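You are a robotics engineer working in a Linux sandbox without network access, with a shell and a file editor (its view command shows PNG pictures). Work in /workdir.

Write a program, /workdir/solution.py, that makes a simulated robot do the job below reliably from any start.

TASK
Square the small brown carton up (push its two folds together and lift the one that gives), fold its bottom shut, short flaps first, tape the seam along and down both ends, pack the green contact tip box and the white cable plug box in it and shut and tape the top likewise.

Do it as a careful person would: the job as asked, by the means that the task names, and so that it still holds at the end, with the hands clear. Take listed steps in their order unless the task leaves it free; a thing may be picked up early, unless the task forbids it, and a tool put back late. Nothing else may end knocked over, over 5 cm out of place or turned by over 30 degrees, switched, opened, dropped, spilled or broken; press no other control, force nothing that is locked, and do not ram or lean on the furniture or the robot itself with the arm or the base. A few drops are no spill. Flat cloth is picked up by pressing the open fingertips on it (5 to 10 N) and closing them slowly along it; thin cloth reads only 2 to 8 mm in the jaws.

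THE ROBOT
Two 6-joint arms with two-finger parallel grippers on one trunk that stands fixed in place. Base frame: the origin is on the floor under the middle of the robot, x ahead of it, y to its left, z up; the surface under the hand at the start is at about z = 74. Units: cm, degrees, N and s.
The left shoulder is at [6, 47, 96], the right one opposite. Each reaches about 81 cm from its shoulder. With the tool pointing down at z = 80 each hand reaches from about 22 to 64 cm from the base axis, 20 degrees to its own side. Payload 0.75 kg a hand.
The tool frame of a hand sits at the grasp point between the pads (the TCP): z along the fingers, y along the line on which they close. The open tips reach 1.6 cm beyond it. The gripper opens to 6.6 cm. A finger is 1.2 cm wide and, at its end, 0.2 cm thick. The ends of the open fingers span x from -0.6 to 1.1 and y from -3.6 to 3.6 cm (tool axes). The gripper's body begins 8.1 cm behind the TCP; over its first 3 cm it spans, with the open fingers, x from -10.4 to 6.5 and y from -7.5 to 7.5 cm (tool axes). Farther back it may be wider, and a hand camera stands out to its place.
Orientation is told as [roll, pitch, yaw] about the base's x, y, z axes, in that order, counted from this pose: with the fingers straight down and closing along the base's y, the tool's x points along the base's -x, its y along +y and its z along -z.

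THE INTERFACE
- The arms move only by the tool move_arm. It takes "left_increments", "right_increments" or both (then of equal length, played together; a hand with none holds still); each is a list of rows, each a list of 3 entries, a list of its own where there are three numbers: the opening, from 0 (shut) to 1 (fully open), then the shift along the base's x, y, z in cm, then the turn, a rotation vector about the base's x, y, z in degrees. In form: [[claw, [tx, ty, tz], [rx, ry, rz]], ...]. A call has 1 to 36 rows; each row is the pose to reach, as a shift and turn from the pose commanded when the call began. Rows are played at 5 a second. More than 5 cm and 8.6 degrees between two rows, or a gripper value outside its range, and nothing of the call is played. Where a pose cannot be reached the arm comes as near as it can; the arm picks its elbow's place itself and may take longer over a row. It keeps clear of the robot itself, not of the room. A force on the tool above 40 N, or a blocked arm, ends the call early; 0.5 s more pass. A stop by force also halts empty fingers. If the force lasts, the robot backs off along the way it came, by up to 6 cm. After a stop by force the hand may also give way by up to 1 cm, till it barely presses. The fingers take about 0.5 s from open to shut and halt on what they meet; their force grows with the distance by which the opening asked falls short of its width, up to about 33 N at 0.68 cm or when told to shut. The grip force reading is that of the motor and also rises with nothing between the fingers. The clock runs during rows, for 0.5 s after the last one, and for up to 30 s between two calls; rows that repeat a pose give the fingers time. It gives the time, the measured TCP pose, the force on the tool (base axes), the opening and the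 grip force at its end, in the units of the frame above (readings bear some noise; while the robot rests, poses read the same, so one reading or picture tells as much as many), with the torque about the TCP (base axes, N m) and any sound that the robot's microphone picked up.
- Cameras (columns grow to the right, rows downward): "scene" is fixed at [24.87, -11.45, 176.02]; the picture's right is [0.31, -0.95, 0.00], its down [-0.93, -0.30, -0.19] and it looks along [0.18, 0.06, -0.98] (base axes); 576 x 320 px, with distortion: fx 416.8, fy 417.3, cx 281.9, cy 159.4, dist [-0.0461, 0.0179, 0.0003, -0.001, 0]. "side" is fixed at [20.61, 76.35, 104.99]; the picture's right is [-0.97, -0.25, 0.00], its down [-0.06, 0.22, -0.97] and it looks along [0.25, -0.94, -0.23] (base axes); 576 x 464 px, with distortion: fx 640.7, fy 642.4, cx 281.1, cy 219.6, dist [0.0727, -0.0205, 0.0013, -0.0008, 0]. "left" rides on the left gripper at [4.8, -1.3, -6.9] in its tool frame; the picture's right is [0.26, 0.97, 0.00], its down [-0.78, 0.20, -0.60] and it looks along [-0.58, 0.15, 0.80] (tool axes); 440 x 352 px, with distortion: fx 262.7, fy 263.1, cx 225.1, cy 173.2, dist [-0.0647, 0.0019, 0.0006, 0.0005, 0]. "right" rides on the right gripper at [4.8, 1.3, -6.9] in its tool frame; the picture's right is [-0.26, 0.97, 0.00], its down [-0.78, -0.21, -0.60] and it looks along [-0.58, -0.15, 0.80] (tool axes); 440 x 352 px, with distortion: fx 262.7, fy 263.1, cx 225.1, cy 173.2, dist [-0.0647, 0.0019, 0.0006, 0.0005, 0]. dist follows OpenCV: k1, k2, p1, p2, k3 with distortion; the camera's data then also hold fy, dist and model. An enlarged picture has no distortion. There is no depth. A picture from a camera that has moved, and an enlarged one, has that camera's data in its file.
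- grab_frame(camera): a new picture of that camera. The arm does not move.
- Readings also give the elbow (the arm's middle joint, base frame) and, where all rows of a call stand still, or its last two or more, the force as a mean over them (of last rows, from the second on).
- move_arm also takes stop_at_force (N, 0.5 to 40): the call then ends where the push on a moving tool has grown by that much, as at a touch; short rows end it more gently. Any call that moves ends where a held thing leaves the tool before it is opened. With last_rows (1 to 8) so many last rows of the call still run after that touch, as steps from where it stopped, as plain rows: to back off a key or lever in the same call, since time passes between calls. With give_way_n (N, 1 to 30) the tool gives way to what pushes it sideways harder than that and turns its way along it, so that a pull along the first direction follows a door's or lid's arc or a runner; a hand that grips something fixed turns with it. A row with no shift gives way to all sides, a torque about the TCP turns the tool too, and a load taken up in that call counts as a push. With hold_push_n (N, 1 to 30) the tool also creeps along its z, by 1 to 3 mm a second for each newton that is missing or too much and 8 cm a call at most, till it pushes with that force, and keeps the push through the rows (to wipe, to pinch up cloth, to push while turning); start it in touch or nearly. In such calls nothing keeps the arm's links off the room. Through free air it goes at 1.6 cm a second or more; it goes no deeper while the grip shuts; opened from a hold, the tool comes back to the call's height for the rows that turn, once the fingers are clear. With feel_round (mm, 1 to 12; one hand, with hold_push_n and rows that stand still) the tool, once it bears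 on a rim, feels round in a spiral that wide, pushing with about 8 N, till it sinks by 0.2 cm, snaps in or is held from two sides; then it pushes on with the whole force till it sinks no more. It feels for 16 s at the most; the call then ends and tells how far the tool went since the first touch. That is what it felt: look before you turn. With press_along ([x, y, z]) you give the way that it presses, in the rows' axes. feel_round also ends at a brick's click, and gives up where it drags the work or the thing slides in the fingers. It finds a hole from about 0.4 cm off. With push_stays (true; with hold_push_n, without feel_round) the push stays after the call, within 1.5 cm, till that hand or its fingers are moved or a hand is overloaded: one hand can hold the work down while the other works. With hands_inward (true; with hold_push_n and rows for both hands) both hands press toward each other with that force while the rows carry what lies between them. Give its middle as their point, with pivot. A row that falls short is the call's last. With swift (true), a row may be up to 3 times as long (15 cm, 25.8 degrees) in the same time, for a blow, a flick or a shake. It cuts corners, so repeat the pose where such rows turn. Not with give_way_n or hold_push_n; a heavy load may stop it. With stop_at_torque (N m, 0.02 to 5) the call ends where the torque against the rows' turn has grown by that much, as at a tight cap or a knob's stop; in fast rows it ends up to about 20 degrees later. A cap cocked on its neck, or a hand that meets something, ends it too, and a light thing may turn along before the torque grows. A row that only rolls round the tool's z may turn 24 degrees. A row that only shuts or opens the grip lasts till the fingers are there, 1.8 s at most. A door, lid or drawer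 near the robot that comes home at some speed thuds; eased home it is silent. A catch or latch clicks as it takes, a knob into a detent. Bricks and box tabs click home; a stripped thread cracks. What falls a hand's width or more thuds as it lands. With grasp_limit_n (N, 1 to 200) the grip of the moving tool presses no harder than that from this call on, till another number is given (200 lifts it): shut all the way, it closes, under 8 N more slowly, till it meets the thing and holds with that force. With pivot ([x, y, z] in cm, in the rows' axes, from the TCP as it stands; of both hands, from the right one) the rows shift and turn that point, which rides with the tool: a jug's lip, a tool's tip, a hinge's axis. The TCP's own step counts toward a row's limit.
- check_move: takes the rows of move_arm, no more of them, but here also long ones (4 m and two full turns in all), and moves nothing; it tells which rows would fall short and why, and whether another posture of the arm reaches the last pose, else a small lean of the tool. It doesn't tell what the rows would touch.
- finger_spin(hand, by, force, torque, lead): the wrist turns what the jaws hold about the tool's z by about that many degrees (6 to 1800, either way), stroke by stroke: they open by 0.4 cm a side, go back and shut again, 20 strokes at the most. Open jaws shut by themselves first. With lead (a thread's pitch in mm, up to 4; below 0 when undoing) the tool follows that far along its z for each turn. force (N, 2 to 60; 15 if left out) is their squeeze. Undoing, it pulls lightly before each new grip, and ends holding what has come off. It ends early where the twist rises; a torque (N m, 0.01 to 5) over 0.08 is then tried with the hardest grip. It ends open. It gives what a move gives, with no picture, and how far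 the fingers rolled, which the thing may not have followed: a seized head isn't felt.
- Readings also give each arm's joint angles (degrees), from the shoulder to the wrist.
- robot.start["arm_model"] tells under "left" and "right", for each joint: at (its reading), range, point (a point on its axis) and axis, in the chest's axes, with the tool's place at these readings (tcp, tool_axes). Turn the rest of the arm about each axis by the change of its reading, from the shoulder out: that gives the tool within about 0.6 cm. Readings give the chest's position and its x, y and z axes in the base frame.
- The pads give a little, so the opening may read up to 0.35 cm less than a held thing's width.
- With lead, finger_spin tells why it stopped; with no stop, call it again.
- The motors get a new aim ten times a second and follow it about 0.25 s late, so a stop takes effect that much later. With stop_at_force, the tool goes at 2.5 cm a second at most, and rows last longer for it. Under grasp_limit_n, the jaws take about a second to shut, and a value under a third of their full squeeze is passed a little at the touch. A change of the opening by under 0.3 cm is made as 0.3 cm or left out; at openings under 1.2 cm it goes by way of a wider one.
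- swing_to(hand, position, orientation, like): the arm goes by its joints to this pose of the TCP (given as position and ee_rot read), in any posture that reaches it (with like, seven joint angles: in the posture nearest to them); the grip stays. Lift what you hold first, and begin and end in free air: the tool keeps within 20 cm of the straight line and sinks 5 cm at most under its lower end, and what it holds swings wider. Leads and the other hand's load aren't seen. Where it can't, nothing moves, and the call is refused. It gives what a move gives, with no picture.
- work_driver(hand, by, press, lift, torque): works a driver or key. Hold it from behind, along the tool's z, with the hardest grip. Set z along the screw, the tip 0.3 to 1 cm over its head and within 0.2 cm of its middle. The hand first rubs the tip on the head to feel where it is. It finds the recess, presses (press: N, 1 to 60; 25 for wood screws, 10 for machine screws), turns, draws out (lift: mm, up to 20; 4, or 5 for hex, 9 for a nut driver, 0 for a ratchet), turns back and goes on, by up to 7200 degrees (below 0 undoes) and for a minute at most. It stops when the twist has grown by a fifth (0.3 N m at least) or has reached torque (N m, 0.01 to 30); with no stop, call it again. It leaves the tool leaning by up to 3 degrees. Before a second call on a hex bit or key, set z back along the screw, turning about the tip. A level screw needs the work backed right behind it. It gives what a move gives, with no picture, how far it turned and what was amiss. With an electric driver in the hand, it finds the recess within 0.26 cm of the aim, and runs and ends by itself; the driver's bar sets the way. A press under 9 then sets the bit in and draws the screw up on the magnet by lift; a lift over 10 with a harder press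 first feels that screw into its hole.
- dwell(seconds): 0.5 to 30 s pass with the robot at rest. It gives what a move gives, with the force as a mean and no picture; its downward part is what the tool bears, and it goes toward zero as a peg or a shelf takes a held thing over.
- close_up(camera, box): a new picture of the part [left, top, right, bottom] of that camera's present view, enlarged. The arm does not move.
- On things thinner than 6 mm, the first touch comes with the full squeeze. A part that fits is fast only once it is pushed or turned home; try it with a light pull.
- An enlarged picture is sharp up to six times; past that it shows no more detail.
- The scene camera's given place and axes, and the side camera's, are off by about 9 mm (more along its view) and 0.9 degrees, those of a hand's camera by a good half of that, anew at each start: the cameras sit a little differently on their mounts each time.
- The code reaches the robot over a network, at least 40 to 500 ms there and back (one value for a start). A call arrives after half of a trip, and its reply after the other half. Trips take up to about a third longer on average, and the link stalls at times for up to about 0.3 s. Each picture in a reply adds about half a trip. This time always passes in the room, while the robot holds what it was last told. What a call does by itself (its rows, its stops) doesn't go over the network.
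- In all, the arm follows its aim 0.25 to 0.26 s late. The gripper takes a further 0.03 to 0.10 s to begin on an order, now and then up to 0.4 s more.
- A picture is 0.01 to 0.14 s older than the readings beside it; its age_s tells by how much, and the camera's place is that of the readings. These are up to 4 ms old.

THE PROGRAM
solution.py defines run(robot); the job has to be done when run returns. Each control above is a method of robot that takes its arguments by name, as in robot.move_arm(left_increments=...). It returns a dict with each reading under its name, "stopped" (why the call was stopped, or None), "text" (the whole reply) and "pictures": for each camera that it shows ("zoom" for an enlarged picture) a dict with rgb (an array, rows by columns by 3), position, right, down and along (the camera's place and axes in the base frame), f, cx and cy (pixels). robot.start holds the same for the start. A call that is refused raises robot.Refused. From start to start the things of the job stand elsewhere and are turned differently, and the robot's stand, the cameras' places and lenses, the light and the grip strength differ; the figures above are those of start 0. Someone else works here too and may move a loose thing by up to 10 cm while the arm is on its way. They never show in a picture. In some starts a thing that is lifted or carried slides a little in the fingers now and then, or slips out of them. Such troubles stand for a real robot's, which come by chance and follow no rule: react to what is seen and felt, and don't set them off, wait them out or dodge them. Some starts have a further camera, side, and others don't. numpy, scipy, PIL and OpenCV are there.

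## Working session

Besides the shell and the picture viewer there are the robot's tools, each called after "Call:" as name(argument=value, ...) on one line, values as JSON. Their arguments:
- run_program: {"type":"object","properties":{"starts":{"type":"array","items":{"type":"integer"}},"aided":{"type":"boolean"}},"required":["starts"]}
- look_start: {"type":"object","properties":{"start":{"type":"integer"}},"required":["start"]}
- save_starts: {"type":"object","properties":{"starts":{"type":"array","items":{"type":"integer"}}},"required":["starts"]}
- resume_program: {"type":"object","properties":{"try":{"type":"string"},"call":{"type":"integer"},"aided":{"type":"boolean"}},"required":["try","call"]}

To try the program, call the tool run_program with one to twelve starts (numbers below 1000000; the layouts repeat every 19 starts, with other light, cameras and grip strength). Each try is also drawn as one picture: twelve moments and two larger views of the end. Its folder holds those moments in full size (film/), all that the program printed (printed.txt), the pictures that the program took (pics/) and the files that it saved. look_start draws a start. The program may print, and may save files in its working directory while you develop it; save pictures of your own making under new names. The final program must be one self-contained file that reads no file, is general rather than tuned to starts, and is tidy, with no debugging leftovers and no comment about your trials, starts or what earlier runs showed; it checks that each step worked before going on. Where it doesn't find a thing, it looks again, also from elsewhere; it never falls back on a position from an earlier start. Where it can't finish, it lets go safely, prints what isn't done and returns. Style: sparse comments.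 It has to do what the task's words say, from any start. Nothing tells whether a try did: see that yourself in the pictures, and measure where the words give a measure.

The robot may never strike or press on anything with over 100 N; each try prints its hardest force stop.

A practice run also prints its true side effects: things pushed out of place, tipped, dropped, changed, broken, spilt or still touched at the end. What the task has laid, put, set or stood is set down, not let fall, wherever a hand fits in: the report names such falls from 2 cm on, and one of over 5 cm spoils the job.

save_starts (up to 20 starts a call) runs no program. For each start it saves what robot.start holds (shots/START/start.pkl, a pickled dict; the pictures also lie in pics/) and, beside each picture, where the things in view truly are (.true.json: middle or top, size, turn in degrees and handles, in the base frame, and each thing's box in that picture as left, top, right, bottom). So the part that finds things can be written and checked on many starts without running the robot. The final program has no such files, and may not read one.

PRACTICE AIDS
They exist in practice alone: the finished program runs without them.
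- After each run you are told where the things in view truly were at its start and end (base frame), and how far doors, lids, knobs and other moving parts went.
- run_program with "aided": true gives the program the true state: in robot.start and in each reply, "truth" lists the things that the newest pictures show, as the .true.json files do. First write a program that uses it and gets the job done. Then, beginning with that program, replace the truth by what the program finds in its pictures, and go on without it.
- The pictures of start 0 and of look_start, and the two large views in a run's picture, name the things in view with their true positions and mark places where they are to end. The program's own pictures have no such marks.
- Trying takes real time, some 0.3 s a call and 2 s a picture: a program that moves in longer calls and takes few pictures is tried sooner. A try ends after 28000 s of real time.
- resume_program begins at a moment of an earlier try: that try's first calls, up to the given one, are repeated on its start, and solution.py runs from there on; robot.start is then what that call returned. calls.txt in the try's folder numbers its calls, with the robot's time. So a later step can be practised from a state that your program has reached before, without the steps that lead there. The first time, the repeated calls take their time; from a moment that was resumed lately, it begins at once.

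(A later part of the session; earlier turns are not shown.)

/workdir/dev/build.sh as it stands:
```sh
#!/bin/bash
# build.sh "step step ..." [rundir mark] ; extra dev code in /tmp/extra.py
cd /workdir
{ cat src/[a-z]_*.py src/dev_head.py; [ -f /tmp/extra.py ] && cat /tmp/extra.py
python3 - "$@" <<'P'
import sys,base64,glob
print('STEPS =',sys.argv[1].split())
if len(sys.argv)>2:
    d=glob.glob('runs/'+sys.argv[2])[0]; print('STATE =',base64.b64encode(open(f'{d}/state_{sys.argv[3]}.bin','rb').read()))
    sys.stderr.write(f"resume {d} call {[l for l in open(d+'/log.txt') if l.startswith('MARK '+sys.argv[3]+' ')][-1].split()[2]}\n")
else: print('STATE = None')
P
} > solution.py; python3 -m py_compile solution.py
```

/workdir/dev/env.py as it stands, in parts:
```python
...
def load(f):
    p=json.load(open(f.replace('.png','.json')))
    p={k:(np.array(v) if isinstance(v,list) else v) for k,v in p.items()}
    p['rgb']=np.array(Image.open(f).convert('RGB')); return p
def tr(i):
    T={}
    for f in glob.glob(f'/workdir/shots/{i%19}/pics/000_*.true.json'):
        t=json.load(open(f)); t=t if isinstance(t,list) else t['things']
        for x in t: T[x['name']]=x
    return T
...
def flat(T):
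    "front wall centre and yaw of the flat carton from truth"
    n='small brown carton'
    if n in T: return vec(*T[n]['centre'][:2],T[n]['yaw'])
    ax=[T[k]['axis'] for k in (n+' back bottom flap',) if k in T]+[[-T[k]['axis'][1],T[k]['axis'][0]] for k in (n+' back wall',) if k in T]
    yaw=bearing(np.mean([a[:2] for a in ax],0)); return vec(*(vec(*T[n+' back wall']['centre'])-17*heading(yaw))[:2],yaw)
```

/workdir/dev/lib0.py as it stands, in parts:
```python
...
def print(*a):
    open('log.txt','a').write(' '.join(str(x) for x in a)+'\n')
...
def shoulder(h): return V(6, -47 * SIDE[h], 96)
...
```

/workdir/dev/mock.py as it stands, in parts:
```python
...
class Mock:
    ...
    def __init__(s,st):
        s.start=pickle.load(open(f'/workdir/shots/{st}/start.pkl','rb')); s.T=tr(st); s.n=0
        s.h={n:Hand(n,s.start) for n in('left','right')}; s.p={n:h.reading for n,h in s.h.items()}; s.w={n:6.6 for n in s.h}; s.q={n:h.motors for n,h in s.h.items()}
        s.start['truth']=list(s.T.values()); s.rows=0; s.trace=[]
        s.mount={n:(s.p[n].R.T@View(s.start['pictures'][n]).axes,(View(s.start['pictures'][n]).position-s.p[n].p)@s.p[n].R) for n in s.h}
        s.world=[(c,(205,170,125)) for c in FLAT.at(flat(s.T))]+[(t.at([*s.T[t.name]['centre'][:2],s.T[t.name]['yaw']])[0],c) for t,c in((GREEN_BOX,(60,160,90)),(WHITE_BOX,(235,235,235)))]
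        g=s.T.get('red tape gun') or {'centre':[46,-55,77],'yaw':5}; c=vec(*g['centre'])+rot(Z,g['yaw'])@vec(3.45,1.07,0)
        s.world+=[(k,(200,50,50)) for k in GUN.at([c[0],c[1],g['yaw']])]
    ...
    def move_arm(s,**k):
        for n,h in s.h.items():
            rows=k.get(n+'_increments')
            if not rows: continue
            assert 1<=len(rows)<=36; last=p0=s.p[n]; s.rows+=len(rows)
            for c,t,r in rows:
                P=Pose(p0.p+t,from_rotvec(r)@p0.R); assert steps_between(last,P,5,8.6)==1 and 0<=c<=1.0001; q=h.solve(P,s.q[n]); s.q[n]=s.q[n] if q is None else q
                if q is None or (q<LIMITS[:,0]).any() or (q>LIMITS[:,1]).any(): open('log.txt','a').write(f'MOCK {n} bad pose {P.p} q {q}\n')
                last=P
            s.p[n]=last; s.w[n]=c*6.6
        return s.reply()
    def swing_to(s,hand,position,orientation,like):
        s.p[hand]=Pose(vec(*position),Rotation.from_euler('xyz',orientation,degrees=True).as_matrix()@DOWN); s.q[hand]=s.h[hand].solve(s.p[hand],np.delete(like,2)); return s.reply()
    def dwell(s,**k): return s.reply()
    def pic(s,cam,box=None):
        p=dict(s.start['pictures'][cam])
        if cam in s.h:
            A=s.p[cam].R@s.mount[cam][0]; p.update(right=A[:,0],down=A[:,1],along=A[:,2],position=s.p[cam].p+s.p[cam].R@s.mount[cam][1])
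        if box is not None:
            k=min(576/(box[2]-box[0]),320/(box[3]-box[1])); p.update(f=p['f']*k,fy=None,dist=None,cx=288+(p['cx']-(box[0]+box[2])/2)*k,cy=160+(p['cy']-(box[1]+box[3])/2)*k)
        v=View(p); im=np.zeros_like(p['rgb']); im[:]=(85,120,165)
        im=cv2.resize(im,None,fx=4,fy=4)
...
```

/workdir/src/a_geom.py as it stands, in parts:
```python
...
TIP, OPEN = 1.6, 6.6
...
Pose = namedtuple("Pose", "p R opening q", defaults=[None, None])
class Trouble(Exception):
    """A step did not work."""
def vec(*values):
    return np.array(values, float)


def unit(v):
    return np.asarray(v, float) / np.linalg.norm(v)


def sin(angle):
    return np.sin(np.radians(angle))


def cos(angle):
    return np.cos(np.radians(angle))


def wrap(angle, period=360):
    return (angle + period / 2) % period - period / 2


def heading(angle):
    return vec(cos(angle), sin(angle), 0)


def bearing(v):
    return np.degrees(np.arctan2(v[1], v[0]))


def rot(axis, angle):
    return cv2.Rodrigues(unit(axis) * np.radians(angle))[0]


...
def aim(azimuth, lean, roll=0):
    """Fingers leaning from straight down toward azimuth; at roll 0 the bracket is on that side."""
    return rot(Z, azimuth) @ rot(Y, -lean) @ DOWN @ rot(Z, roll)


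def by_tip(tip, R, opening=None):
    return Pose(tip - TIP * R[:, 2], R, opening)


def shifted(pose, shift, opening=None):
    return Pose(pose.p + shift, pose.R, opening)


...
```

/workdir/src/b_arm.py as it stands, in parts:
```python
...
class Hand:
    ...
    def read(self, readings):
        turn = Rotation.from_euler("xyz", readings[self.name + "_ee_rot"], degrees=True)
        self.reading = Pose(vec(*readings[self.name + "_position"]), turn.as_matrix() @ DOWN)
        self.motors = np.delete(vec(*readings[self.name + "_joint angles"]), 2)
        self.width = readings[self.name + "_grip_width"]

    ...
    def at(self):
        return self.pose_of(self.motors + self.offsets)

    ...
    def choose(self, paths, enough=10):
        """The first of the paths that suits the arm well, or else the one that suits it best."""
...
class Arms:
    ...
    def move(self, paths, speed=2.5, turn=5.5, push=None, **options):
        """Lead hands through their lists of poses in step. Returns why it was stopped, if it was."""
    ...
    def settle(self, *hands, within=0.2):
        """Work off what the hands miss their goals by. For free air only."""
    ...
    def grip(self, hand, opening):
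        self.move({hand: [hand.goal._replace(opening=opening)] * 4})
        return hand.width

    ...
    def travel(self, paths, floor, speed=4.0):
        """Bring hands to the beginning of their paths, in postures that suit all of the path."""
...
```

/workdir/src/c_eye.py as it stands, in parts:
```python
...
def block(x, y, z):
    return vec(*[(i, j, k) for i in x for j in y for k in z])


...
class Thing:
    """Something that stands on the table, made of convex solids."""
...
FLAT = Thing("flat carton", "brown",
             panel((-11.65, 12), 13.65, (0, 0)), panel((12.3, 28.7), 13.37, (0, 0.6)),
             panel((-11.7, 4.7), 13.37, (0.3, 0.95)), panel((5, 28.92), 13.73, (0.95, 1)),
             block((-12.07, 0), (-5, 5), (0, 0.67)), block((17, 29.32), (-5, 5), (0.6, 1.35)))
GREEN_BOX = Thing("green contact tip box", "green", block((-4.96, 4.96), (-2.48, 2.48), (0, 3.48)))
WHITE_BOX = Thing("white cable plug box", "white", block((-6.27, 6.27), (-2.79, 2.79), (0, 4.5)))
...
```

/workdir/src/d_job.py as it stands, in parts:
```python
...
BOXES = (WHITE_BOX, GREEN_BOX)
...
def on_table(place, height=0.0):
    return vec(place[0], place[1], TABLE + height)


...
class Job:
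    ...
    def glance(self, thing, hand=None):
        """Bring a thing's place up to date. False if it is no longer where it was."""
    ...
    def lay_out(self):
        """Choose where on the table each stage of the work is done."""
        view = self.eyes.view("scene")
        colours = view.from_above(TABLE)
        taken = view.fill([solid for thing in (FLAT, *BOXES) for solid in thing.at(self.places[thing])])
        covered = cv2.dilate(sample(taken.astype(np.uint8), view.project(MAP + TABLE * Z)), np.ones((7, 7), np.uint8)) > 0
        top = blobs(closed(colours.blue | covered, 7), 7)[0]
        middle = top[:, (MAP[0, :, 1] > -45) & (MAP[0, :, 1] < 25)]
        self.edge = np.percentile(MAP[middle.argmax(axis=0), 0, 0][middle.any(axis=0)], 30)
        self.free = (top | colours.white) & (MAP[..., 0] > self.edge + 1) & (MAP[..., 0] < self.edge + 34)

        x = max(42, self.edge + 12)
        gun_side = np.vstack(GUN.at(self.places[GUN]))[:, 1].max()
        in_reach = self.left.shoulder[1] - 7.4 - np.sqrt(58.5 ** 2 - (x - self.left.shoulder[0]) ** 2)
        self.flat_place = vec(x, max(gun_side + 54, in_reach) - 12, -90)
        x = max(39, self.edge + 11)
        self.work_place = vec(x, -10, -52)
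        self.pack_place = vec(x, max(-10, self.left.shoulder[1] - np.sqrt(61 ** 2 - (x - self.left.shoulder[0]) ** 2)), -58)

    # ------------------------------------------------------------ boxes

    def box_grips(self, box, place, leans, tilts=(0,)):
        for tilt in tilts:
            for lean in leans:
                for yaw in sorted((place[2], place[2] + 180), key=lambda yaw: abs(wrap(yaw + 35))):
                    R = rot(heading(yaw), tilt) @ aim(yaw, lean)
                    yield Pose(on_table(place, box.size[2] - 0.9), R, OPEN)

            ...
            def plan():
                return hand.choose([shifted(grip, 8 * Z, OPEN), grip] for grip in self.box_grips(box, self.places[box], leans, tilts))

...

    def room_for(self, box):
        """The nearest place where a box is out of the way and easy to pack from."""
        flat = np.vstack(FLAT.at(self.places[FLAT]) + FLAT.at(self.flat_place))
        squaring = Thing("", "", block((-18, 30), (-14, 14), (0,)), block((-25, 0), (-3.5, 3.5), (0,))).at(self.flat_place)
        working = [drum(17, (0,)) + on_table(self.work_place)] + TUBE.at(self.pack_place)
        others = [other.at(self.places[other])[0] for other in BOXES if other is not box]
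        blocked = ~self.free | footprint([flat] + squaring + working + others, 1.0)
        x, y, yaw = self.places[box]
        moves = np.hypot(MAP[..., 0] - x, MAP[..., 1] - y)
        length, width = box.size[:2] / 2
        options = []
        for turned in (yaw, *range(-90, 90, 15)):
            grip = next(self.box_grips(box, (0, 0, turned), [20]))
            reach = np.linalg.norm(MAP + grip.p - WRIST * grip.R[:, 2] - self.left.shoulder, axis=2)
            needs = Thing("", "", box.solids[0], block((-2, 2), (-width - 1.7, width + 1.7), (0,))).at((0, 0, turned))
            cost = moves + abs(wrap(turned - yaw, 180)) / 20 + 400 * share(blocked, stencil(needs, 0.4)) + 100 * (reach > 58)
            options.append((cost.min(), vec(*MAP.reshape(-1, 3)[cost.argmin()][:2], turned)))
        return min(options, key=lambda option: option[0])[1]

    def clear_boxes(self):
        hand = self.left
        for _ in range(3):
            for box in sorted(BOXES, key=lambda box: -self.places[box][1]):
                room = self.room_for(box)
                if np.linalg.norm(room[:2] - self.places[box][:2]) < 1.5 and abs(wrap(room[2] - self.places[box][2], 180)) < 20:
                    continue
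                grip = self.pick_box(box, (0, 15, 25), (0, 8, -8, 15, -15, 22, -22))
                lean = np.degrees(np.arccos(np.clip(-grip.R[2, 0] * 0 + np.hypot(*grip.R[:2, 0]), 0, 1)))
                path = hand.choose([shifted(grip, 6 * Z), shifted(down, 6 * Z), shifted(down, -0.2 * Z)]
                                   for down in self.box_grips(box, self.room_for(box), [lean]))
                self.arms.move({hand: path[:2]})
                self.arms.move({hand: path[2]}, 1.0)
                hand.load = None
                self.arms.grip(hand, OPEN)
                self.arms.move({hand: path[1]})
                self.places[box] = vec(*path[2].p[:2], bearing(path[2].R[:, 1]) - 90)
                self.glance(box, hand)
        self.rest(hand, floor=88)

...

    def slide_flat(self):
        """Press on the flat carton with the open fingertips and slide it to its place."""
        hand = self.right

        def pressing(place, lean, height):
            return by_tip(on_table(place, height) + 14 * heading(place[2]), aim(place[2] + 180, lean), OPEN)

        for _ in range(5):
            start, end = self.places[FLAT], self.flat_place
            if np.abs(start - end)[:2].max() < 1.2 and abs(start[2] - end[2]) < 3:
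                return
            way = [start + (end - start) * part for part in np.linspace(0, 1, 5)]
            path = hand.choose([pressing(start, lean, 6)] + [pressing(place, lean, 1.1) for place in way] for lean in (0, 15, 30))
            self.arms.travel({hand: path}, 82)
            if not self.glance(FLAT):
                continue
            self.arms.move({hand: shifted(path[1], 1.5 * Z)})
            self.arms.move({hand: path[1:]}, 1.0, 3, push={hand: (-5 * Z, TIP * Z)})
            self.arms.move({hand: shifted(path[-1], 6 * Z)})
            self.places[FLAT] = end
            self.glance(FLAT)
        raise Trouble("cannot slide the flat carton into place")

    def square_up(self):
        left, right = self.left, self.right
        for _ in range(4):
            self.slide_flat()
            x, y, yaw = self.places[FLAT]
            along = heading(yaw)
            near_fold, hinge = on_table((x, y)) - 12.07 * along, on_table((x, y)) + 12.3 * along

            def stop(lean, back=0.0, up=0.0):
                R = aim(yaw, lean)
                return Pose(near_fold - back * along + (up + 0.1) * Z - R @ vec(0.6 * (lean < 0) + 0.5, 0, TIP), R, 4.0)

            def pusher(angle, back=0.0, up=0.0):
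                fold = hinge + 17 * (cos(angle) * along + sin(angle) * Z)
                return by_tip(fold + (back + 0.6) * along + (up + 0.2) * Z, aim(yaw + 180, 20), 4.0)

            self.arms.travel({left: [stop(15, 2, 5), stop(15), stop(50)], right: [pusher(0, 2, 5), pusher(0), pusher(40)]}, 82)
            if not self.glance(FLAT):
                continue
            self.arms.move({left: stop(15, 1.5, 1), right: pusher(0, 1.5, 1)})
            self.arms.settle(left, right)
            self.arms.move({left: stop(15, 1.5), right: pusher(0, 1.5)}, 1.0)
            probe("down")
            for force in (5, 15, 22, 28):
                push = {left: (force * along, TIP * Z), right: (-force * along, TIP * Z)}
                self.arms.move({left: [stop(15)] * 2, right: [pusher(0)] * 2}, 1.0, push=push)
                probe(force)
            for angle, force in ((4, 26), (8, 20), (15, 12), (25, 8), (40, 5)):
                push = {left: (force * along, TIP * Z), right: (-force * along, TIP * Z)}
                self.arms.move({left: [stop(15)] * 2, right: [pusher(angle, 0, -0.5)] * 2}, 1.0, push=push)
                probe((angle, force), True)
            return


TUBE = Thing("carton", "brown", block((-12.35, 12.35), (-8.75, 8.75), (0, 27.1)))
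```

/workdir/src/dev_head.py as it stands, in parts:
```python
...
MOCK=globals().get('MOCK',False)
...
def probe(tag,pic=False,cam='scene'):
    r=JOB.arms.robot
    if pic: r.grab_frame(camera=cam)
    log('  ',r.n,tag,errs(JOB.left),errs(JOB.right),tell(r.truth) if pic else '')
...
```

```bash
cd /workdir && python3 - <<'P'
exec(open('dev/env.py').read())
for i in range(19):
    T=tr(i); g=T.get('red tape gun'); L=[v for k,v in T.items() if 'leaf' in k or 'sheet' in k]
    o=[(k[:12],v['centre'][:2]) for k,v in T.items() if 'carton' not in k and 'box' not in k and 'gun' not in k and 'centre' in v]
    print(i,flat(T).round(),g and (g['centre'][:2],g['yaw']),[(np.round(T[b.name]['centre'][:2]).tolist(),T[b.name]['yaw']) for b in BOXES])
print(o)
P
```

```text
0 [ 46.  -7. -90.] None [([56.0, 21.0], -20.0), ([41.0, 18.0], 77.0)]
1 [ 48.  -9. -72.] None [([58.0, 14.0], 93.0), ([47.0, 14.0], 57.0)]
2 [ 46. -27. -94.] ([47.9, -60.8], -24.0) [([56.0, 13.0], 59.0), ([37.0, 11.0], 149.0)]
3 [ 54. -17. -91.] None [([63.0, 6.0], -92.0), ([49.0, 16.0], 107.0)]
4 [  42.  -27. -103.] None [([55.0, 1.0], -30.0), ([38.0, 10.0], 139.0)]
5 [ 51. -16. -90.] None [([56.0, 9.0], -78.0), ([41.0, 16.0], 108.0)]
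6 [  53.  -16. -105.] None [([54.0, 17.0], -166.0), ([39.0, 16.0], 153.0)]
7 [ 43. -13. -75.] ([53.2, -48.1], 10.0) [([55.0, 14.0], 111.0), ([43.0, 25.0], 3.0)]
8 [ 49. -17. -89.] ([46.5, -58.0], 9.0) [([54.0, 12.0], 53.0), ([38.0, 17.0], 162.0)]
9 [ 48. -13. -78.] None [([58.0, 18.0], 133.0), ([40.0, 10.0], 66.0)]
10 [  50.  -15. -103.] None [([56.0, 5.0], -23.0), ([37.0, 8.0], 41.0)]
11 [ 36.  -7. -84.] None [([49.0, 14.0], -141.0), ([37.0, 22.0], 102.0)]
12 [ 40. -21. -73.] None [([51.0, 10.0], -111.0), ([36.0, 9.0], 115.0)]
13 [ 50. -30. -82.] ([48.5, -68.5], -7.0) [([55.0, 2.0], -81.0), ([37.0, -3.0], -113.0)]
14 [ 50. -19. -81.] ([51.3, -61.6], 18.0) [([59.0, 11.0], 82.0), ([44.0, 16.0], -127.0)]
15 [ 46. -26. -90.] None [([57.0, 6.0], -138.0), ([42.0, 11.0], -32.0)]
16 [ 34. -23. -85.] None [([48.0, 4.0], -125.0), ([31.0, 4.0], -165.0)]
17 [ 50. -22. -84.] ([52.0, -57.3], -10.0) [([57.0, 8.0], 55.0), ([43.0, 17.0], -147.0)]
18 [ 46. -23. -98.] None [([55.0, 14.0], -105.0), ([39.0, 6.0], 23.0)]
[('folded orang', [51.6, 40.8])]
```

```bash
cd /workdir && python3 - <<'P'
import pickle
R=pickle.load(open('/tmp/feas.pkl','rb'))
print('shortL shortR far near press foldR foldL gun anchor | top | clampL R | pack')
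for x in (38,43,48):
    for (g,o) in sorted([r for r in R if r[0][0]==x],key=lambda r:-min(min(r[1][k]) for k in 'bt'))[:4]: print(g,' | '.join(' '.join(f'{v:3.0f}' for v in o[k]) for k in 'btfp'))
P
python3 - <<'P'
import re
p='/workdir/dev/mock.py'; s=open(p).read()
s=s.replace("""            s.p[n]=last; s.w[n]=c*6.6
""","""            s.p[n]=last; s.w[n]=c*6.6
            for i,t in((6,GREEN_BOX),(7,WHITE_BOX)):
                sol,col=s.world[i]
                if s.held.get(i,(None,))[0]==n:
                    s.world[i]=(s.held[i][1]@last.R.T+last.p,col)
                    if c*6.6>t.size[1]: del s.held[i]
                    else: s.w[n]=t.size[1]-.2
                elif c==0 and np.linalg.norm(sol.mean(0)-last.p)<3: s.held[i]=(n,(sol-last.p)@last.R); s.w[n]=t.size[1]-.2
            if s.w[n]==0 and n=='right' and np.linalg.norm(s.world[-1][0].mean(0)-last.p)<6: s.gun=1
            if c>.5 and n=='right': s.gun=0
            if s.gun and n=='right': s.w[n]=2.17
""").replace("s.rows=0;","s.rows=0; s.held={}; s.gun=0;")
open(p,'w').write(s)

p='/workdir/src/d_job.py'; s=open(p).read()
s=s.replace("""                lean = np.degrees(np.arccos(np.clip(-grip.R[2, 0] * 0 + np.hypot(*grip.R[:2, 0]), 0, 1)))
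""","""                lean = np.degrees(np.arccos(min(abs(grip.R[:, 0] @ heading(self.places[box][2])), 1)))
""")
i=s.index("    def square_up(self):")
s=s[:i]+'''    def square_up(self):
        left, right = self.left, self.right
        for _ in range(4):
            self.slide_flat()
            x, y, yaw = self.places[FLAT]
            along = heading(yaw)
            near_fold, hinge = on_table((x, y)) - 12.07 * along, on_table((x, y)) + 12.3 * along

            def stop(lean, back=0.0, up=0.0):
                R = aim(yaw, lean)
                return Pose(near_fold - back * along + (up + 0.1) * Z - R @ vec(0.5, 0, TIP), R, 3.0)

            def cup(angle, press=0.0, up=0.0):
                """The far fold lies between the fingers, on the lower one."""
                fold = hinge + 17 * (cos(angle) * along + sin(angle) * Z) + up * Z
                R = aim(yaw + 180, 35 + min(angle / 12, 5), 90)
                return Pose(fold + press * unit(near_fold - fold) + R @ vec(0, 1.8 * np.sign(R[2, 1]), -0.8), R, 3.6)

            def squeeze(force):
                return {left: (force * along, TIP * Z), right: (-force * along, TIP * Z)}

            self.arms.travel({left: [stop(15, 2, 5), stop(15), stop(50)], right: [cup(0, -2, 5), cup(0), cup(60), cup(150)]}, 82)
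            if not self.glance(FLAT):
                continue
            self.arms.move({left: stop(15, 1.5, 1), right: cup(0, -1.5, 1.8)})
            self.arms.settle(left, right)
            self.arms.move({left: stop(15, 1.5), right: cup(0, -1.5, 0.8)}, 1.0)
            probe("down")
            for force in (5, 15, 25):
                self.arms.move({left: [stop(15)] * 2, right: [cup(0, 0, 0.8)] * 2}, 1.0, push=squeeze(force))
                probe(force)
            for angle, force in ((6, 26), (10, 22), (15, 16), (25, 10)):
                self.arms.move({left: [stop(15)] * 2, right: [cup(angle)] * 2}, 1.0, push=squeeze(force))
                probe((angle, force), True)
            self.arms.move({left: stop(50), right: cup(35)}, 1.0, push=squeeze(6))
            probe("lean", True)
            self.arms.move({right: [cup(angle, 0.5, -0.5) for angle in (50, 65, 80, 93)]}, 1.2)
            probe("90", True)
            self.arms.move({left: [stop(50, 5, 3), stop(50, 16, 6)]})
            self.arms.move({right: [cup(angle, 0, 0.3) for angle in (110, 125, 140, 148)]}, 1.0)
            probe("over", True)
            self.arms.move({right: [cup(angle, -1, 3.5) for angle in (130, 110, 90)] + [cup(90, -7, 5)]}, 1.2)
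            probe("free", True)
            return


TUBE = Thing("carton", "brown", block((-12.35, 12.35), (-8.75, 8.75), (0, 27.1)))
'''
open(p,'w').write(s)
P
cat >> src/dev_head.py <<'P'
if MOCK:
    _gl=Job.glance
    Job.glance=lambda self,thing,hand=None: _gl(self,thing,hand) if thing in BOXES else True
P
dev/build.sh "survey clear_boxes square_up" && time python3 dev/mock.py 0 11 13 3 | cut -c1-160 | grep -v "^   [0-9]"
```

```text
shortL shortR far near press foldR foldL gun anchor | top | clampL R | pack
(38, -20, -75)  25  25  23  18  25  25  23  14  25 |  19  25  19  17  25  25  16  14  18 |  24  -4 | -67 -79
(38, -20, -68)  25  25  18  16  25  15  25  14  24 |  20  25  19  18  25  13  17  15  17 |   7  -9 | -78 -79
(38, -16, -68)  25  25  25  22  25  22  25  19  25 |  24  25  23  22  25  20  20  13  22 |   9  -6 | -49 -52
(38, -12, -61)  25  25  25  25  25  16  25  18  25 |  18  25  25  25  25  13  10  13  25 |  -4  14 | -30 -25
(43, -16, -68)  25  25  24  19  25  16  25  17  21 |  22  25  20  19  25  12  20  12  14 |  21  -9 | -61 -70
(43, -12, -61)  25  25  25  24  25  14  25  10  25 |  22  25  24  23  25   7  16  11  25 |   3 -13 | -44 -44
(43, -20, -68)  21  25  16  25  25  14  10   7  24 |  15  25  16  15  25  10  18   8  17 |  20 -13 | -90 -96
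(43, -8, -54)  25  25  25  25  25  21  25   3  25 |  17  20  25  25  25  13   9   3  25 |  -0 -13 | -21 -19
(48, -16, -68)  22  25  22  17  25  14  10  11  21 |  16  25  17  15  25   7  20   9  14 |  -1   5 | -76 -90
(48, -12, -61)  25  25  23  19  25  21  20   4  25 |  24  18  21  20  25  12  21   4  18 | -19 -18 | -59 -65
(48, -16, -61)  23  25  16  25  25  25  19   9  19 |  17  21  17  16  25  18  20  -3  20 |  13 -16 | -87 -90
(48, -8, -54)  25  -5  25  25   5  25  25   9  25 |  21  13  24  24  16  18  15  -2  25 | -35 -52 | -44 -41
  see 5 flat  [ 46.1  -7.1 -90. ] [-0. -0.  0.]
  see 7 white [ 56.5   21.   -20.03] [-0.    0.   -0.03]
  see 9 green [40.8  17.8  77.03] [ 0.   -0.    0.03]
  cal True 15 [ 0.07  0.01 -0.01  0.01 -0.01  0.11] [ 0.02  0.12 -0.09 -0.04  0.04  0.  ]
  see 40 tape  [ 49.42 -53.53   5.07] 
MARK survey 42
  lay 10.00 [ 42.    -6.25 -90.  ] [ 39. -10. -52.] [ 39.   -4.3 -58. ]
  see 44 white [ 56.49  20.91 -20.01] [-0.01 -0.09 -0.01]
  see 54 white [ 35.92  29.11 -14.65] [-20.58   8.11   5.35]
  see 56 green [40.76 17.76 77.06] [-0.04 -0.04  0.06]
  see 64 green [  32.99   19.62 -102.6 ] [-7.81  1.82  0.4 ]
MARK clear_boxes 65
MARK square_up 94
== 0 rows 786
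  see 5 flat  [ 36.2  -7.4 -84. ] [-0.  0. -0.]
  see 7 white [49.21 14.21 39.1 ] [0.01 0.01 0.1 ]
  see 9 green [ 37.4   21.5  -78.01] [ 0.   -0.   -0.01]
  cal True 15 [ 0.07  0.01 -0.02  0.    0.    0.11] [ 0.    0.11 -0.08 -0.03  0.04 -0.04]
  see 40 tape  [ 49.42 -53.54   5.06] 
MARK survey 42
  lay 10.00 [ 42.    -6.26 -90.  ] [ 39. -10. -52.] [ 39.    -4.31 -58.  ]
  see 44 green [ 37.37  21.45 -77.95] [-0.03 -0.05  0.05]
  see 52 green [ 34.63  22.49 -89.95] [ -2.77   0.99 -11.95]
  see 54 white [49.19 14.16 39.  ] [-0.01 -0.04  0.  ]
  see 64 white [35.67 34.7  38.4 ] [-13.53  20.5   -0.6 ]
MARK clear_boxes 65
MARK square_up 94
== 11 rows 778
  see 5 flat  [ 49.5  -30.1  -81.98] [0.   0.   0.02]
  see 7 white [ 55.     2.5  -80.97] [0.   0.   0.03]
  see 9 green [37.1  -3.1  66.98] [ 0.    0.   -0.02]
  cal True 15 [-0.01  0.01  0.    0.01 -0.01  0.06] [ 0.09 -0.05  0.03  0.02 -0.07 -0.1 ]
  see 41 tape  [ 52.15 -67.67  -6.94] [0.1  0.18 0.06]
MARK survey 43
  lay 10.00 [ 42.   -18.51 -90.  ] [ 39. -10. -52.] [ 39.   -4.3 -58. ]
  see 45 white [ 55.     2.44 -80.78] [ 0.   -0.06  0.22]
  see 55 white None near [ 38.67  18.67 -80.78] 
  see 56 white None near [ 38.67  18.67 -80.78] 
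  see 59 white None near [ 38.  19. -81.] 
  see 61 white [ 37.85  20.14 -81.33] [-17.15  17.64  -0.33]
  see 63 green [37.11 -3.11 67.17] [ 0.01 -0.01  0.17]
  see 73 green [  28.71   11.59 -118.05] [-8.39 14.69 -5.05]
MARK clear_boxes 74
MOCK left bad pose [40.18 -8.87 77.46] q [ 55.63  73.29  21.28  10.15  70.84 -38.82]
MOCK left bad pose [40.18 -8.87 77.46] q [ 55.63  73.29  21.28  10.15  70.84 -38.82]
MOCK left bad pose [ 38.43 -10.42  78.38] q [ 57.43  72.29  21.86  10.98  69.86 -38.9 ]
MOCK left bad pose [ 36.68 -11.96  79.3 ] q [ 59.23  72.21  20.63  11.7   69.73 -38.82]
MOCK left bad pose [ 36.68 -11.96  79.3 ] q [ 59.23  72.21  20.63  11.7   69.73 -38.82]
MOCK left bad pose [ 34.79 -13.37  80.26] q [ 61.03  71.18  21.29  12.54  68.72 -38.93]
MOCK left bad pose [ 32.91 -14.77  81.21] q [ 62.83  71.13  19.99  13.25  68.63 -38.82]
MOCK left bad pose [ 32.91 -14.77  81.21] q [ 62.83  71.13  19.99  13.25  68.63 -38.82]
MOCK left bad pose [ 32.52 -15.04  81.4 ] q [ 63.19  71.02  19.92  13.4   68.51 -38.82]
MOCK left bad pose [ 32.52 -15.04  81.4 ] q [ 63.19  71.02  19.92  13.4   68.51 -38.82]
MOCK left bad pose [ 34.07 -13.96  80.63] q [ 61.75  71.45  20.18  12.78  68.96 -38.82]
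MOCK left bad pose [ 34.07 -13.96  80.63] q [ 61.75  71.45  20.18  12.78  68.96 -38.82]
MOCK left bad pose [ 34.07 -13.96  80.63] q [ 61.75  71.45  20.18  12.78  68.96 -38.82]
MOCK left bad pose [ 36.31 -12.26  79.49] q [ 59.59  72.1   20.57  11.85  69.62 -38.82]
MOCK left bad pose [ 36.31 -12.26  79.49] q [ 59.59  72.1   20.57  11.85  69.62 -38.82]
MOCK left bad pose [ 36.31 -12.26  79.49] q [ 59.59  72.1   20.57  11.85  69.62 -38.82]
MOCK left bad pose [ 38.46 -10.45  78.38] q [ 57.43  72.75  20.96  10.93  70.29 -38.82]
MOCK left bad pose [ 38.46 -10.45  78.38] q [ 57.43  72.75  20.96  10.93  70.29 -38.82]
MOCK left bad pose [ 38.46 -10.45  78.38] q [ 57.43  72.75  20.96  10.93  70.29 -38.82]
MOCK left bad pose [ 38.46 -10.45  78.38] q [ 57.43  72.75  20.96  10.93  70.29 -38.82]
MARK square_up 103
== 13 rows 854
  see 5 flat  [ 53.94 -16.8  -91.15] 
  see 7 white [ 63.1    6.2  -92.04] [ 0.    0.   -0.04]
  see 9 green [ 48.6   15.7  -72.99] [0.   0.   0.01]
  cal True 15 [ 0.04  0.01  0.    0.01 -0.01  0.11] [ 0.03  0.09 -0.08 -0.03  0.02 -0.06]
  see 41 tape  [ 49.45 -53.52   5.12] 
MARK survey 43
  lay 10.00 [ 42.    -6.25 -90.  ] [ 39. -10. -52.] [ 39.   -4.3 -58. ]
  see 45 green [ 48.57  15.65 -72.88] [-0.03 -0.05  0.12]
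  see 53 green [ 38.48  26.37 -72.76] [-10.12  10.67   0.24]
FAILED the left hand cannot reach its work
== 3 rows 456

real	0m24.890s
user	0m34.589s
sys	0m0.420s
```

```bash
cd /workdir && python3 - <<'P'
p='/workdir/src/d_job.py'; s=open(p).read()
i=s.index("    # ------------------------------------------------------------ boxes"); j=s.index("    def room_for")
s=s[:i]+'''    # ------------------------------------------------------------ moving things about

    def drag(self, hand, thing, end, point, azimuth, leans):
        """Press the open fingertips on a point of a thing and slide it over the table."""
        start = self.places[thing]

        def pressing(part, lean):
            place = start + (end - start) * part
            R = aim(azimuth + place[2] - start[2], lean)
            return by_tip(on_table(place) + rot(Z, place[2]) @ point, R, min(OPEN, thing.size[1] - 2))

        path = hand.choose([shifted(pressing(0, lean), 5 * Z)] + [pressing(part, lean) for part in np.linspace(0, 1, 5)]
                           for lean in leans)
        self.arms.travel({hand: path}, 82)
        if self.glance(thing):
            self.arms.move({hand: shifted(path[1], 1.5 * Z)})
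            self.arms.move({hand: path[1:]}, 1.2, 3, push={hand: (-6 * Z, TIP * Z)})
            self.arms.move({hand: shifted(path[-1], 6 * Z)})
            self.places[thing] = end
            self.glance(thing)

    def box_grips(self, box, place, leans):
        return [Pose(on_table(place, box.size[2] - 0.9), aim(yaw, lean), OPEN) for lean in leans
                for yaw in sorted((place[2], place[2] + 180), key=lambda yaw: abs(wrap(yaw + 35)))]

    def pick_box(self, box, leans):
        """Take a box by its long sides; returns the grip."""
        hand = self.left
        for _ in range(6):
            place = self.places[box]
            paths = [[shifted(grip, 8 * Z), grip] for grip in self.box_grips(box, place, leans)]
            if max(hand.plan(path)[0] for path in paths) < 4:
                away = bearing(on_table(place) - hand.shoulder)
                self.drag(hand, box, place - 7 * heading(away), box.size[2] * Z, away, (30, 45, 55))
                continue
            self.arms.travel({hand: hand.choose(paths)}, 82)
            if not self.glance(box, hand):
                continue
            grip = min(self.box_grips(box, self.places[box], leans), key=lambda grip: np.abs(grip.R - hand.goal.R).sum())
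            self.arms.move({hand: shifted(grip, 3 * Z)})
            self.arms.settle(hand)
            self.arms.move({hand: grip}, 1.0)
            if hand.at.p[2] - grip.p[2] < 0.8 and abs(self.arms.grip(hand, 0) - box.size[1]) < 0.5:
                hand.load = (2 * Z, np.zeros(3))
                return grip
            self.arms.grip(hand, OPEN)
            self.arms.move({hand: shifted(grip, 8 * Z)})
        raise Trouble(f"cannot take hold of the {box.name}")

'''+s[j:]
s=s.replace("grip = next(self.box_grips(box, (0, 0, turned), [20]))","grip = self.box_grips(box, (0, 0, turned), [20])[0]")
s=s.replace("""                grip = self.pick_box(box, (0, 15, 25), (0, 8, -8, 15, -15, 22, -22))
                lean = np.degrees(np.arccos(min(abs(grip.R[:, 0] @ heading(self.places[box][2])), 1)))
""","""                grip = self.pick_box(box, (0, 15, 25, 35))
                lean = np.degrees(np.arccos(min(-grip.R[2, 2], 1)))
""")
i=s.index("    def slide_flat(self):"); j=s.index("    def square_up")
s=s[:i]+'''    def slide_flat(self):
        for _ in range(5):
            miss = np.abs(self.places[FLAT] - self.flat_place)
            if miss[:2].max() < 1.2 and miss[2] < 3:
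                return
            self.drag(self.right, FLAT, self.flat_place, vec(14, 0, 1.1), self.places[FLAT][2] + 180, (0, 15, 30))
        raise Trouble("cannot slide the flat carton into place")

'''+s[j:]
s=s.replace("self.left.shoulder[1] - 7.4 - np.sqrt(58.5 ** 2","self.left.shoulder[1] - 5.6 - np.sqrt(57 ** 2")
open(p,'w').write(s)
P
dev/build.sh "survey clear_boxes square_up" && time python3 dev/mock.py 13 3 | cut -c1-160 | grep -v "^   [0-9]" | grep -v " see [0-9] " | head -40
```

```text
  cal True 15 [-0.01  0.01  0.    0.01 -0.01  0.06] [ 0.09 -0.05  0.03  0.02 -0.07 -0.1 ]
  see 41 tape  [ 52.15 -67.67  -6.94] [0.1  0.18 0.06]
MARK survey 43
  lay 10.00 [ 42.   -14.79 -90.  ] [ 39. -10. -52.] [ 39.   -4.3 -58. ]
  see 45 white None near [ 54.96   2.49 -80.91] 
  see 46 white [ 54.97   2.48 -80.79] [-0.03 -0.02  0.21]
  see 56 white None near [ 38.67  18.67 -80.79] 
  see 57 white [ 38.58  19.33 -80.39] [-16.42  16.83   0.61]
  see 59 green [37.12 -3.11 66.95] [ 0.02 -0.01 -0.05]
  see 69 green [  28.71   11.6  -117.84] [-8.39 14.7  -4.84]
MARK clear_boxes 70
MARK square_up 100
== 13 rows 803
  cal True 15 [ 0.04  0.01  0.    0.01 -0.01  0.11] [ 0.03  0.09 -0.08 -0.03  0.02 -0.06]
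  see 41 tape  [ 49.45 -53.52   5.12] 
MARK survey 43
  lay 10.00 [ 42.    -6.25 -90.  ] [ 39. -10. -52.] [ 39.   -4.3 -58. ]
  see 45 green [ 48.57  15.65 -72.88] [-0.03 -0.05  0.12]
  see 53 green [ 38.48  26.37 -72.76] [-10.12  10.67   0.24]
  see 55 white [ 63.04   6.19 -91.93] [-0.06 -0.01  0.07]
  see 59 white None near [ 57.34  10.27 -91.8 ] 
  see 62 white [ 63.04   6.19 -91.91] [-0.06 -0.01  0.09]
  see 64 white [ 63.04   6.19 -91.93] [-0.06 -0.01  0.07]
  see 68 white None near [ 57.35  10.27 -91.91] 
  see 71 white [ 63.04   6.19 -91.91] [-0.06 -0.01  0.09]
  see 73 white [ 63.04   6.19 -91.93] [-0.06 -0.01  0.07]
  see 77 white None near [ 57.35  10.27 -91.91] 
  see 80 white [ 63.04   6.19 -91.91] [-0.06 -0.01  0.09]
  see 82 white [ 63.04   6.19 -91.93] [-0.06 -0.01  0.07]
  see 86 white None near [ 57.35  10.27 -91.91] 
  see 89 white [ 63.04   6.19 -91.91] [-0.06 -0.01  0.09]
  see 91 white [ 63.04   6.19 -91.93] [-0.06 -0.01  0.07]
  see 95 white None near [ 57.35  10.27 -91.91] 
  see 98 white [ 63.04   6.19 -91.91] [-0.06 -0.01  0.09]
  see 100 white [ 63.04   6.19 -91.93] [-0.06 -0.01  0.07]
  see 104 white None near [ 57.35  10.27 -91.91] 
  see 107 white [ 63.04   6.19 -91.91] [-0.06 -0.01  0.09]
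FAILED cannot take hold of the white cable plug box
== 3 rows 1032

real	0m13.589s
user	0m18.605s
sys	0m0.290s
```

Call:
run_program(starts=[0,3,13], aided=true)

```text
start 0: the program ran to its end; ended at 198 s after 111 calls; force stops 4, the hardest at 40 N; side effects: none; picture: runs/043_start0/film.png
truly, at the start (base frame, cm): small brown carton middle [46.1, -7.1, 74.2], turned -90.0 degrees; green contact tip box middle [40.8, 17.8, 75.7], turned 77.0 degrees; small brown carton inside top [41.7, -7.1, 82.8], turned -90.0 degrees; white cable plug box middle [56.5, 21.0, 76.2], turned -20.0 degrees; small brown carton left bottom flap middle [37.1, -3.7, 74.9], turned to 0.0 degrees (shut 90.0, open 0.0); small brown carton left wall middle [46.1, -3.6, 74.9], turned to 2.0 degrees (shut 90.0, open 0.0); small brown carton front bottom flap middle [36.8, -7.2, 74.2], turned to 0.0 degrees (shut 90.0, open 0.0); small brown carton back bottom flap middle [36.9, -24.2, 75.2], turned to 0.0 degrees (shut 90.0, open 0.0); small brown carton left top flap middle [55.1, -3.5, 74.9], turned to 0.0 degrees (shut 90.0, open 0.0); folded orange t-shirt middle [51.0, 46.6, 76.9], turned -89.0 degrees; folded orange t-shirt middle [51.6, 45.8, 74.9], turned -91.0 degrees; small brown carton back wall middle [46.3, -24.1, 75.2], turned to 178.0 degrees (shut 90.0, open 0.0); small brown carton front top flap middle [55.5, -7.1, 74.2], turned to 0.0 degrees (shut 90.0, open 0.0)
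truly, at the end (base frame, cm): small brown carton middle [43.4, -1.9, 74.2], turned -91.0 degrees; green contact tip box middle [35.4, 23.9, 75.7], turned 77.0 degrees; small brown carton inside top [38.9, -1.8, 82.8], turned -91.0 degrees; white cable plug box middle [53.0, 21.6, 76.2], turned -14.0 degrees; small brown carton left wall middle [43.4, 1.6, 74.9], turned to 2.0 degrees (shut 90.0, open 0.0); small brown carton left bottom flap middle [34.4, 1.7, 74.9], turned to -0.0 degrees (shut 90.0, open 0.0); small brown carton left top flap middle [52.4, 1.5, 74.9], turned to 0.0 degrees (shut 90.0, open 0.0); folded orange t-shirt middle [51.6, 45.8, 74.9], turned -91.0 degrees; folded orange t-shirt middle [51.0, 46.6, 76.9], turned -89.0 degrees; small brown carton front bottom flap middle [34.0, -1.8, 74.2], turned to 0.1 degrees (shut 90.0, open 0.0); small brown carton back wall middle [43.1, -18.9, 75.2], turned to 178.0 degrees (shut 90.0, open 0.0); small brown carton front top flap middle [52.7, -2.0, 74.2], turned to -0.0 degrees (shut 90.0, open 0.0); small brown carton back bottom flap middle [33.8, -18.8, 75.1], turned to 0.4 degrees (shut 90.0, open 0.0); small brown carton back top flap middle [52.5, -19.0, 75.1], turned to 0.4 degrees (shut 90.0, open 0.0); orange t-shirt middle [80.7, 20.8, 78.4], its own corners (two of the hem, then the upper outer ends) [[71.3, 20.0, 74.3], [81.7, 22.7, 74.2], [72.6, 7.9, 75.2], [73.8, 26.7, 74.1]], the middle of its top edge [91.7, 17.6, 74.4], 12% lying open; carton leaflet middle [75.2, -23.2, 87.3], turned -93.0 degrees
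truly, parts that move: small brown carton left bottom flap turns from 90 (shut) to 0 (open) degrees: 0 at the start, -0.3 to 0 on the way, -0 at the end; small brown carton left wall turns from 90 (shut) to 0 (open) degrees: 2 at the start, 2 to 2.7 on the way, 2 at the end; small brown carton front bottom flap turns from 90 (shut) to 0 (open) degrees: 0 at the start, 0 to 0.4 on the way, 0.1 at the end; small brown carton back bottom flap turns from 90 (shut) to 0 (open) degrees: 0 at the start, -0.1 to 0.4 on the way, 0.4 at the end; small brown carton left top flap turns from 90 (shut) to 0 (open) degrees: 0 at the start, -0.2 to 0 on the way, 0 at the end; small brown carton back wall turns from 90 (shut) to 0 (open) degrees: 178 at the start, 177.3 to 178 on the way, 178 at the end; small brown carton front top flap turns from 90 (shut) to 0 (open) degrees: 0 at the start, 0 to 0.2 on the way, -0 at the end; small brown carton back top flap turns from 90 (shut) to 0 (open) degrees: 0 at the start, -0.1 to 0.4 on the way, 0.4 at the end

start 3: the program ran to its end; ended at 210 s after 87 calls; force stops 0; side effects: none; picture: runs/043_start3/film.png
truly, at the start (base frame, cm): green contact tip box middle [48.6, 15.7, 75.7], turned 107.0 degrees; small brown carton inside top [49.5, -16.7, 82.8], turned -91.0 degrees; white cable plug box middle [63.1, 6.2, 76.2], turned -92.0 degrees; small brown carton back bottom flap middle [44.2, -33.6, 75.2], turned to 0.0 degrees (shut 90.0, open 0.0); small brown carton front bottom flap middle [44.5, -16.6, 74.2], turned to 0.0 degrees (shut 90.0, open 0.0); small brown carton left bottom flap middle [45.0, -13.1, 74.9], turned to 0.0 degrees (shut 90.0, open 0.0); small brown carton right bottom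 flap middle [44.5, -37.2, 74.5], turned to -0.0 degrees (shut 90.0, open 0.0); small brown carton back wall middle [53.6, -33.8, 75.2], turned to 178.0 degrees (shut 90.0, open 0.0); small brown carton left wall middle [54.0, -13.3, 74.9], turned to 2.0 degrees (shut 90.0, open 0.0); small brown carton right wall middle [53.5, -37.4, 74.5], turned to 2.0 degrees (shut 90.0, open 0.0); folded orange t-shirt middle [61.0, 41.6, 76.9], turned -89.0 degrees; small brown carton back top flap middle [63.0, -34.0, 75.2], turned to 0.0 degrees (shut 90.0, open 0.0); small brown carton front top flap middle [63.3, -17.0, 74.2], turned to 0.0 degrees (shut 90.0, open 0.0); small brown carton left top flap middle [63.0, -13.5, 74.9], turned to 0.0 degrees (shut 90.0, open 0.0); folded orange t-shirt middle [61.6, 40.8, 74.9], turned -91.0 degrees; small brown carton right top flap middle [62.5, -37.5, 74.5], turned to -0.0 degrees (shut 90.0, open 0.0)
truly, at the end (base frame, cm): small brown carton middle [53.9, -16.8, 74.2], turned -91.0 degrees; green contact tip box middle [56.1, 20.9, 75.7], turned 107.0 degrees; small brown carton inside top [49.5, -16.7, 82.8], turned -91.0 degrees; white cable plug box middle [63.1, 6.2, 76.2], turned -92.0 degrees; small brown carton right bottom flap middle [44.5, -37.2, 74.5], turned to -0.0 degrees (shut 90.0, open 0.0)
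truly, parts that move: small brown carton back bottom flap turns from 90 (shut) to 0 (open) degrees: 0 at the start, 0 to 0 on the way, 0 at the end; small brown carton front bottom flap turns from 90 (shut) to 0 (open) degrees: 0 at the start, 0 to 0 on the way, 0 at the end; small brown carton left bottom flap turns from 90 (shut) to 0 (open) degrees: 0 at the start, 0 to 0 on the way, 0 at the end; small brown carton right bottom flap turns from 90 (shut) to 0 (open) degrees: -0 at the start, -0 to -0 on the way, -0 at the end; small brown carton back wall turns from 90 (shut) to 0 (open) degrees: 178 at the start, 178 to 178 on the way, 178 at the end; small brown carton left wall turns from 90 (shut) to 0 (open) degrees: 2 at the start, 2 to 2 on the way, 2 at the end; small brown carton right wall turns from 90 (shut) to 0 (open) degrees: 2 at the start, 2 to 2 on the way, 2 at the end; small brown carton back top flap turns from 90 (shut) to 0 (open) degrees: 0 at the start, 0 to 0 on the way, 0 at the end

start 13: the program ran to its end; ended at 209 s after 104 calls; force stops 0; side effects: none; picture: runs/043_start13/film.png
truly, at the start (base frame, cm): small brown carton middle [49.5, -30.1, 74.2], turned -82.0 degrees; green contact tip box middle [37.1, -3.1, 75.7], turned -113.0 degrees; small brown carton inside top [45.1, -30.7, 82.8], turned -82.0 degrees; white cable plug box middle [55.0, 2.5, 76.2], turned -81.0 degrees; small brown carton back bottom flap middle [42.6, -48.2, 75.2], turned to 0.0 degrees (shut 90.0, open 0.0); small brown carton right bottom flap middle [43.5, -51.6, 74.5], turned to -0.0 degrees (shut 90.0, open 0.0); small brown carton front bottom flap middle [40.2, -31.4, 74.2], turned to 0.0 degrees (shut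 90.0, open 0.0); small brown carton back wall middle [51.9, -46.9, 75.2], turned to 178.0 degrees (shut 90.0, open 0.0); small brown carton left bottom flap middle [40.1, -27.9, 74.9], turned to 0.0 degrees (shut 90.0, open 0.0); small brown carton left wall middle [49.0, -26.6, 74.9], turned to 2.0 degrees (shut 90.0, open 0.0); folded orange t-shirt middle [51.0, 31.6, 76.9], turned -89.0 degrees; small brown carton back top flap middle [61.2, -45.6, 75.2], turned to 0.0 degrees (shut 90.0, open 0.0); folded orange t-shirt middle [51.6, 30.8, 74.9], turned -91.0 degrees; small brown carton front top flap middle [58.8, -28.7, 74.2], turned to 0.0 degrees (shut 90.0, open 0.0); small brown carton left top flap middle [57.9, -25.3, 74.9], turned to 0.0 degrees (shut 90.0, open 0.0); red tape gun middle [48.5, -68.5, 76.9], turned -7.0 degrees
truly, at the end (base frame, cm): small brown carton middle [42.7, -14.6, 74.2], turned -92.0 degrees; green contact tip box middle [33.2, 12.5, 75.7], turned 31.0 degrees; small brown carton inside top [38.3, -14.5, 82.8], turned -92.0 degrees; white cable plug box middle [52.6, 10.5, 76.2], turned -30.0 degrees; small brown carton back wall middle [42.1, -31.6, 75.2], turned to 178.0 degrees (shut 90.0, open 0.0); small brown carton back bottom flap middle [32.8, -31.3, 75.2], turned to 0.0 degrees (shut 90.0, open 0.0); small brown carton back top flap middle [51.5, -32.0, 75.2], turned to 0.0 degrees (shut 90.0, open 0.0); small brown carton right bottom flap middle [33.0, -34.8, 74.5], turned to 0.1 degrees (shut 90.0, open 0.0); small brown carton front bottom flap middle [33.4, -14.3, 74.2], turned to 0.0 degrees (shut 90.0, open 0.0); small brown carton front top flap middle [52.1, -15.0, 74.2], turned to 0.0 degrees (shut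 90.0, open 0.0); small brown carton left wall middle [42.9, -11.1, 74.9], turned to 2.0 degrees (shut 90.0, open 0.0); small brown carton left bottom flap middle [33.9, -10.8, 74.9], turned to 0.0 degrees (shut 90.0, open 0.0); small brown carton left top flap middle [51.8, -11.5, 74.9], turned to 0.0 degrees (shut 90.0, open 0.0); carton leaflet middle [75.8, -31.0, 87.3], turned -89.0 degrees; red tape gun middle [48.5, -68.5, 76.9], turned -7.0 degrees
truly, parts that move: small brown carton back bottom flap turns from 90 (shut) to 0 (open) degrees: 0 at the start, 0 to 0 on the way, 0 at the end; small brown carton right bottom flap turns from 90 (shut) to 0 (open) degrees: -0 at the start, -0 to 0.1 on the way, 0.1 at the end; small brown carton front bottom flap turns from 90 (shut) to 0 (open) degrees: 0 at the start, 0 to 0 on the way, 0 at the end; small brown carton back wall turns from 90 (shut) to 0 (open) degrees: 178 at the start, 178 to 178 on the way, 178 at the end; small brown carton left bottom flap turns from 90 (shut) to 0 (open) degrees: 0 at the start, 0 to 0 on the way, 0 at the end; small brown carton left wall turns from 90 (shut) to 0 (open) degrees: 2 at the start, 2 to 2 on the way, 2 at the end; small brown carton back top flap turns from 90 (shut) to 0 (open) degrees: 0 at the start, 0 to 0 on the way, 0 at the end; small brown carton front top flap turns from 90 (shut) to 0 (open) degrees: 0 at the start, 0 to 0.1 on the way, 0 at the end
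```

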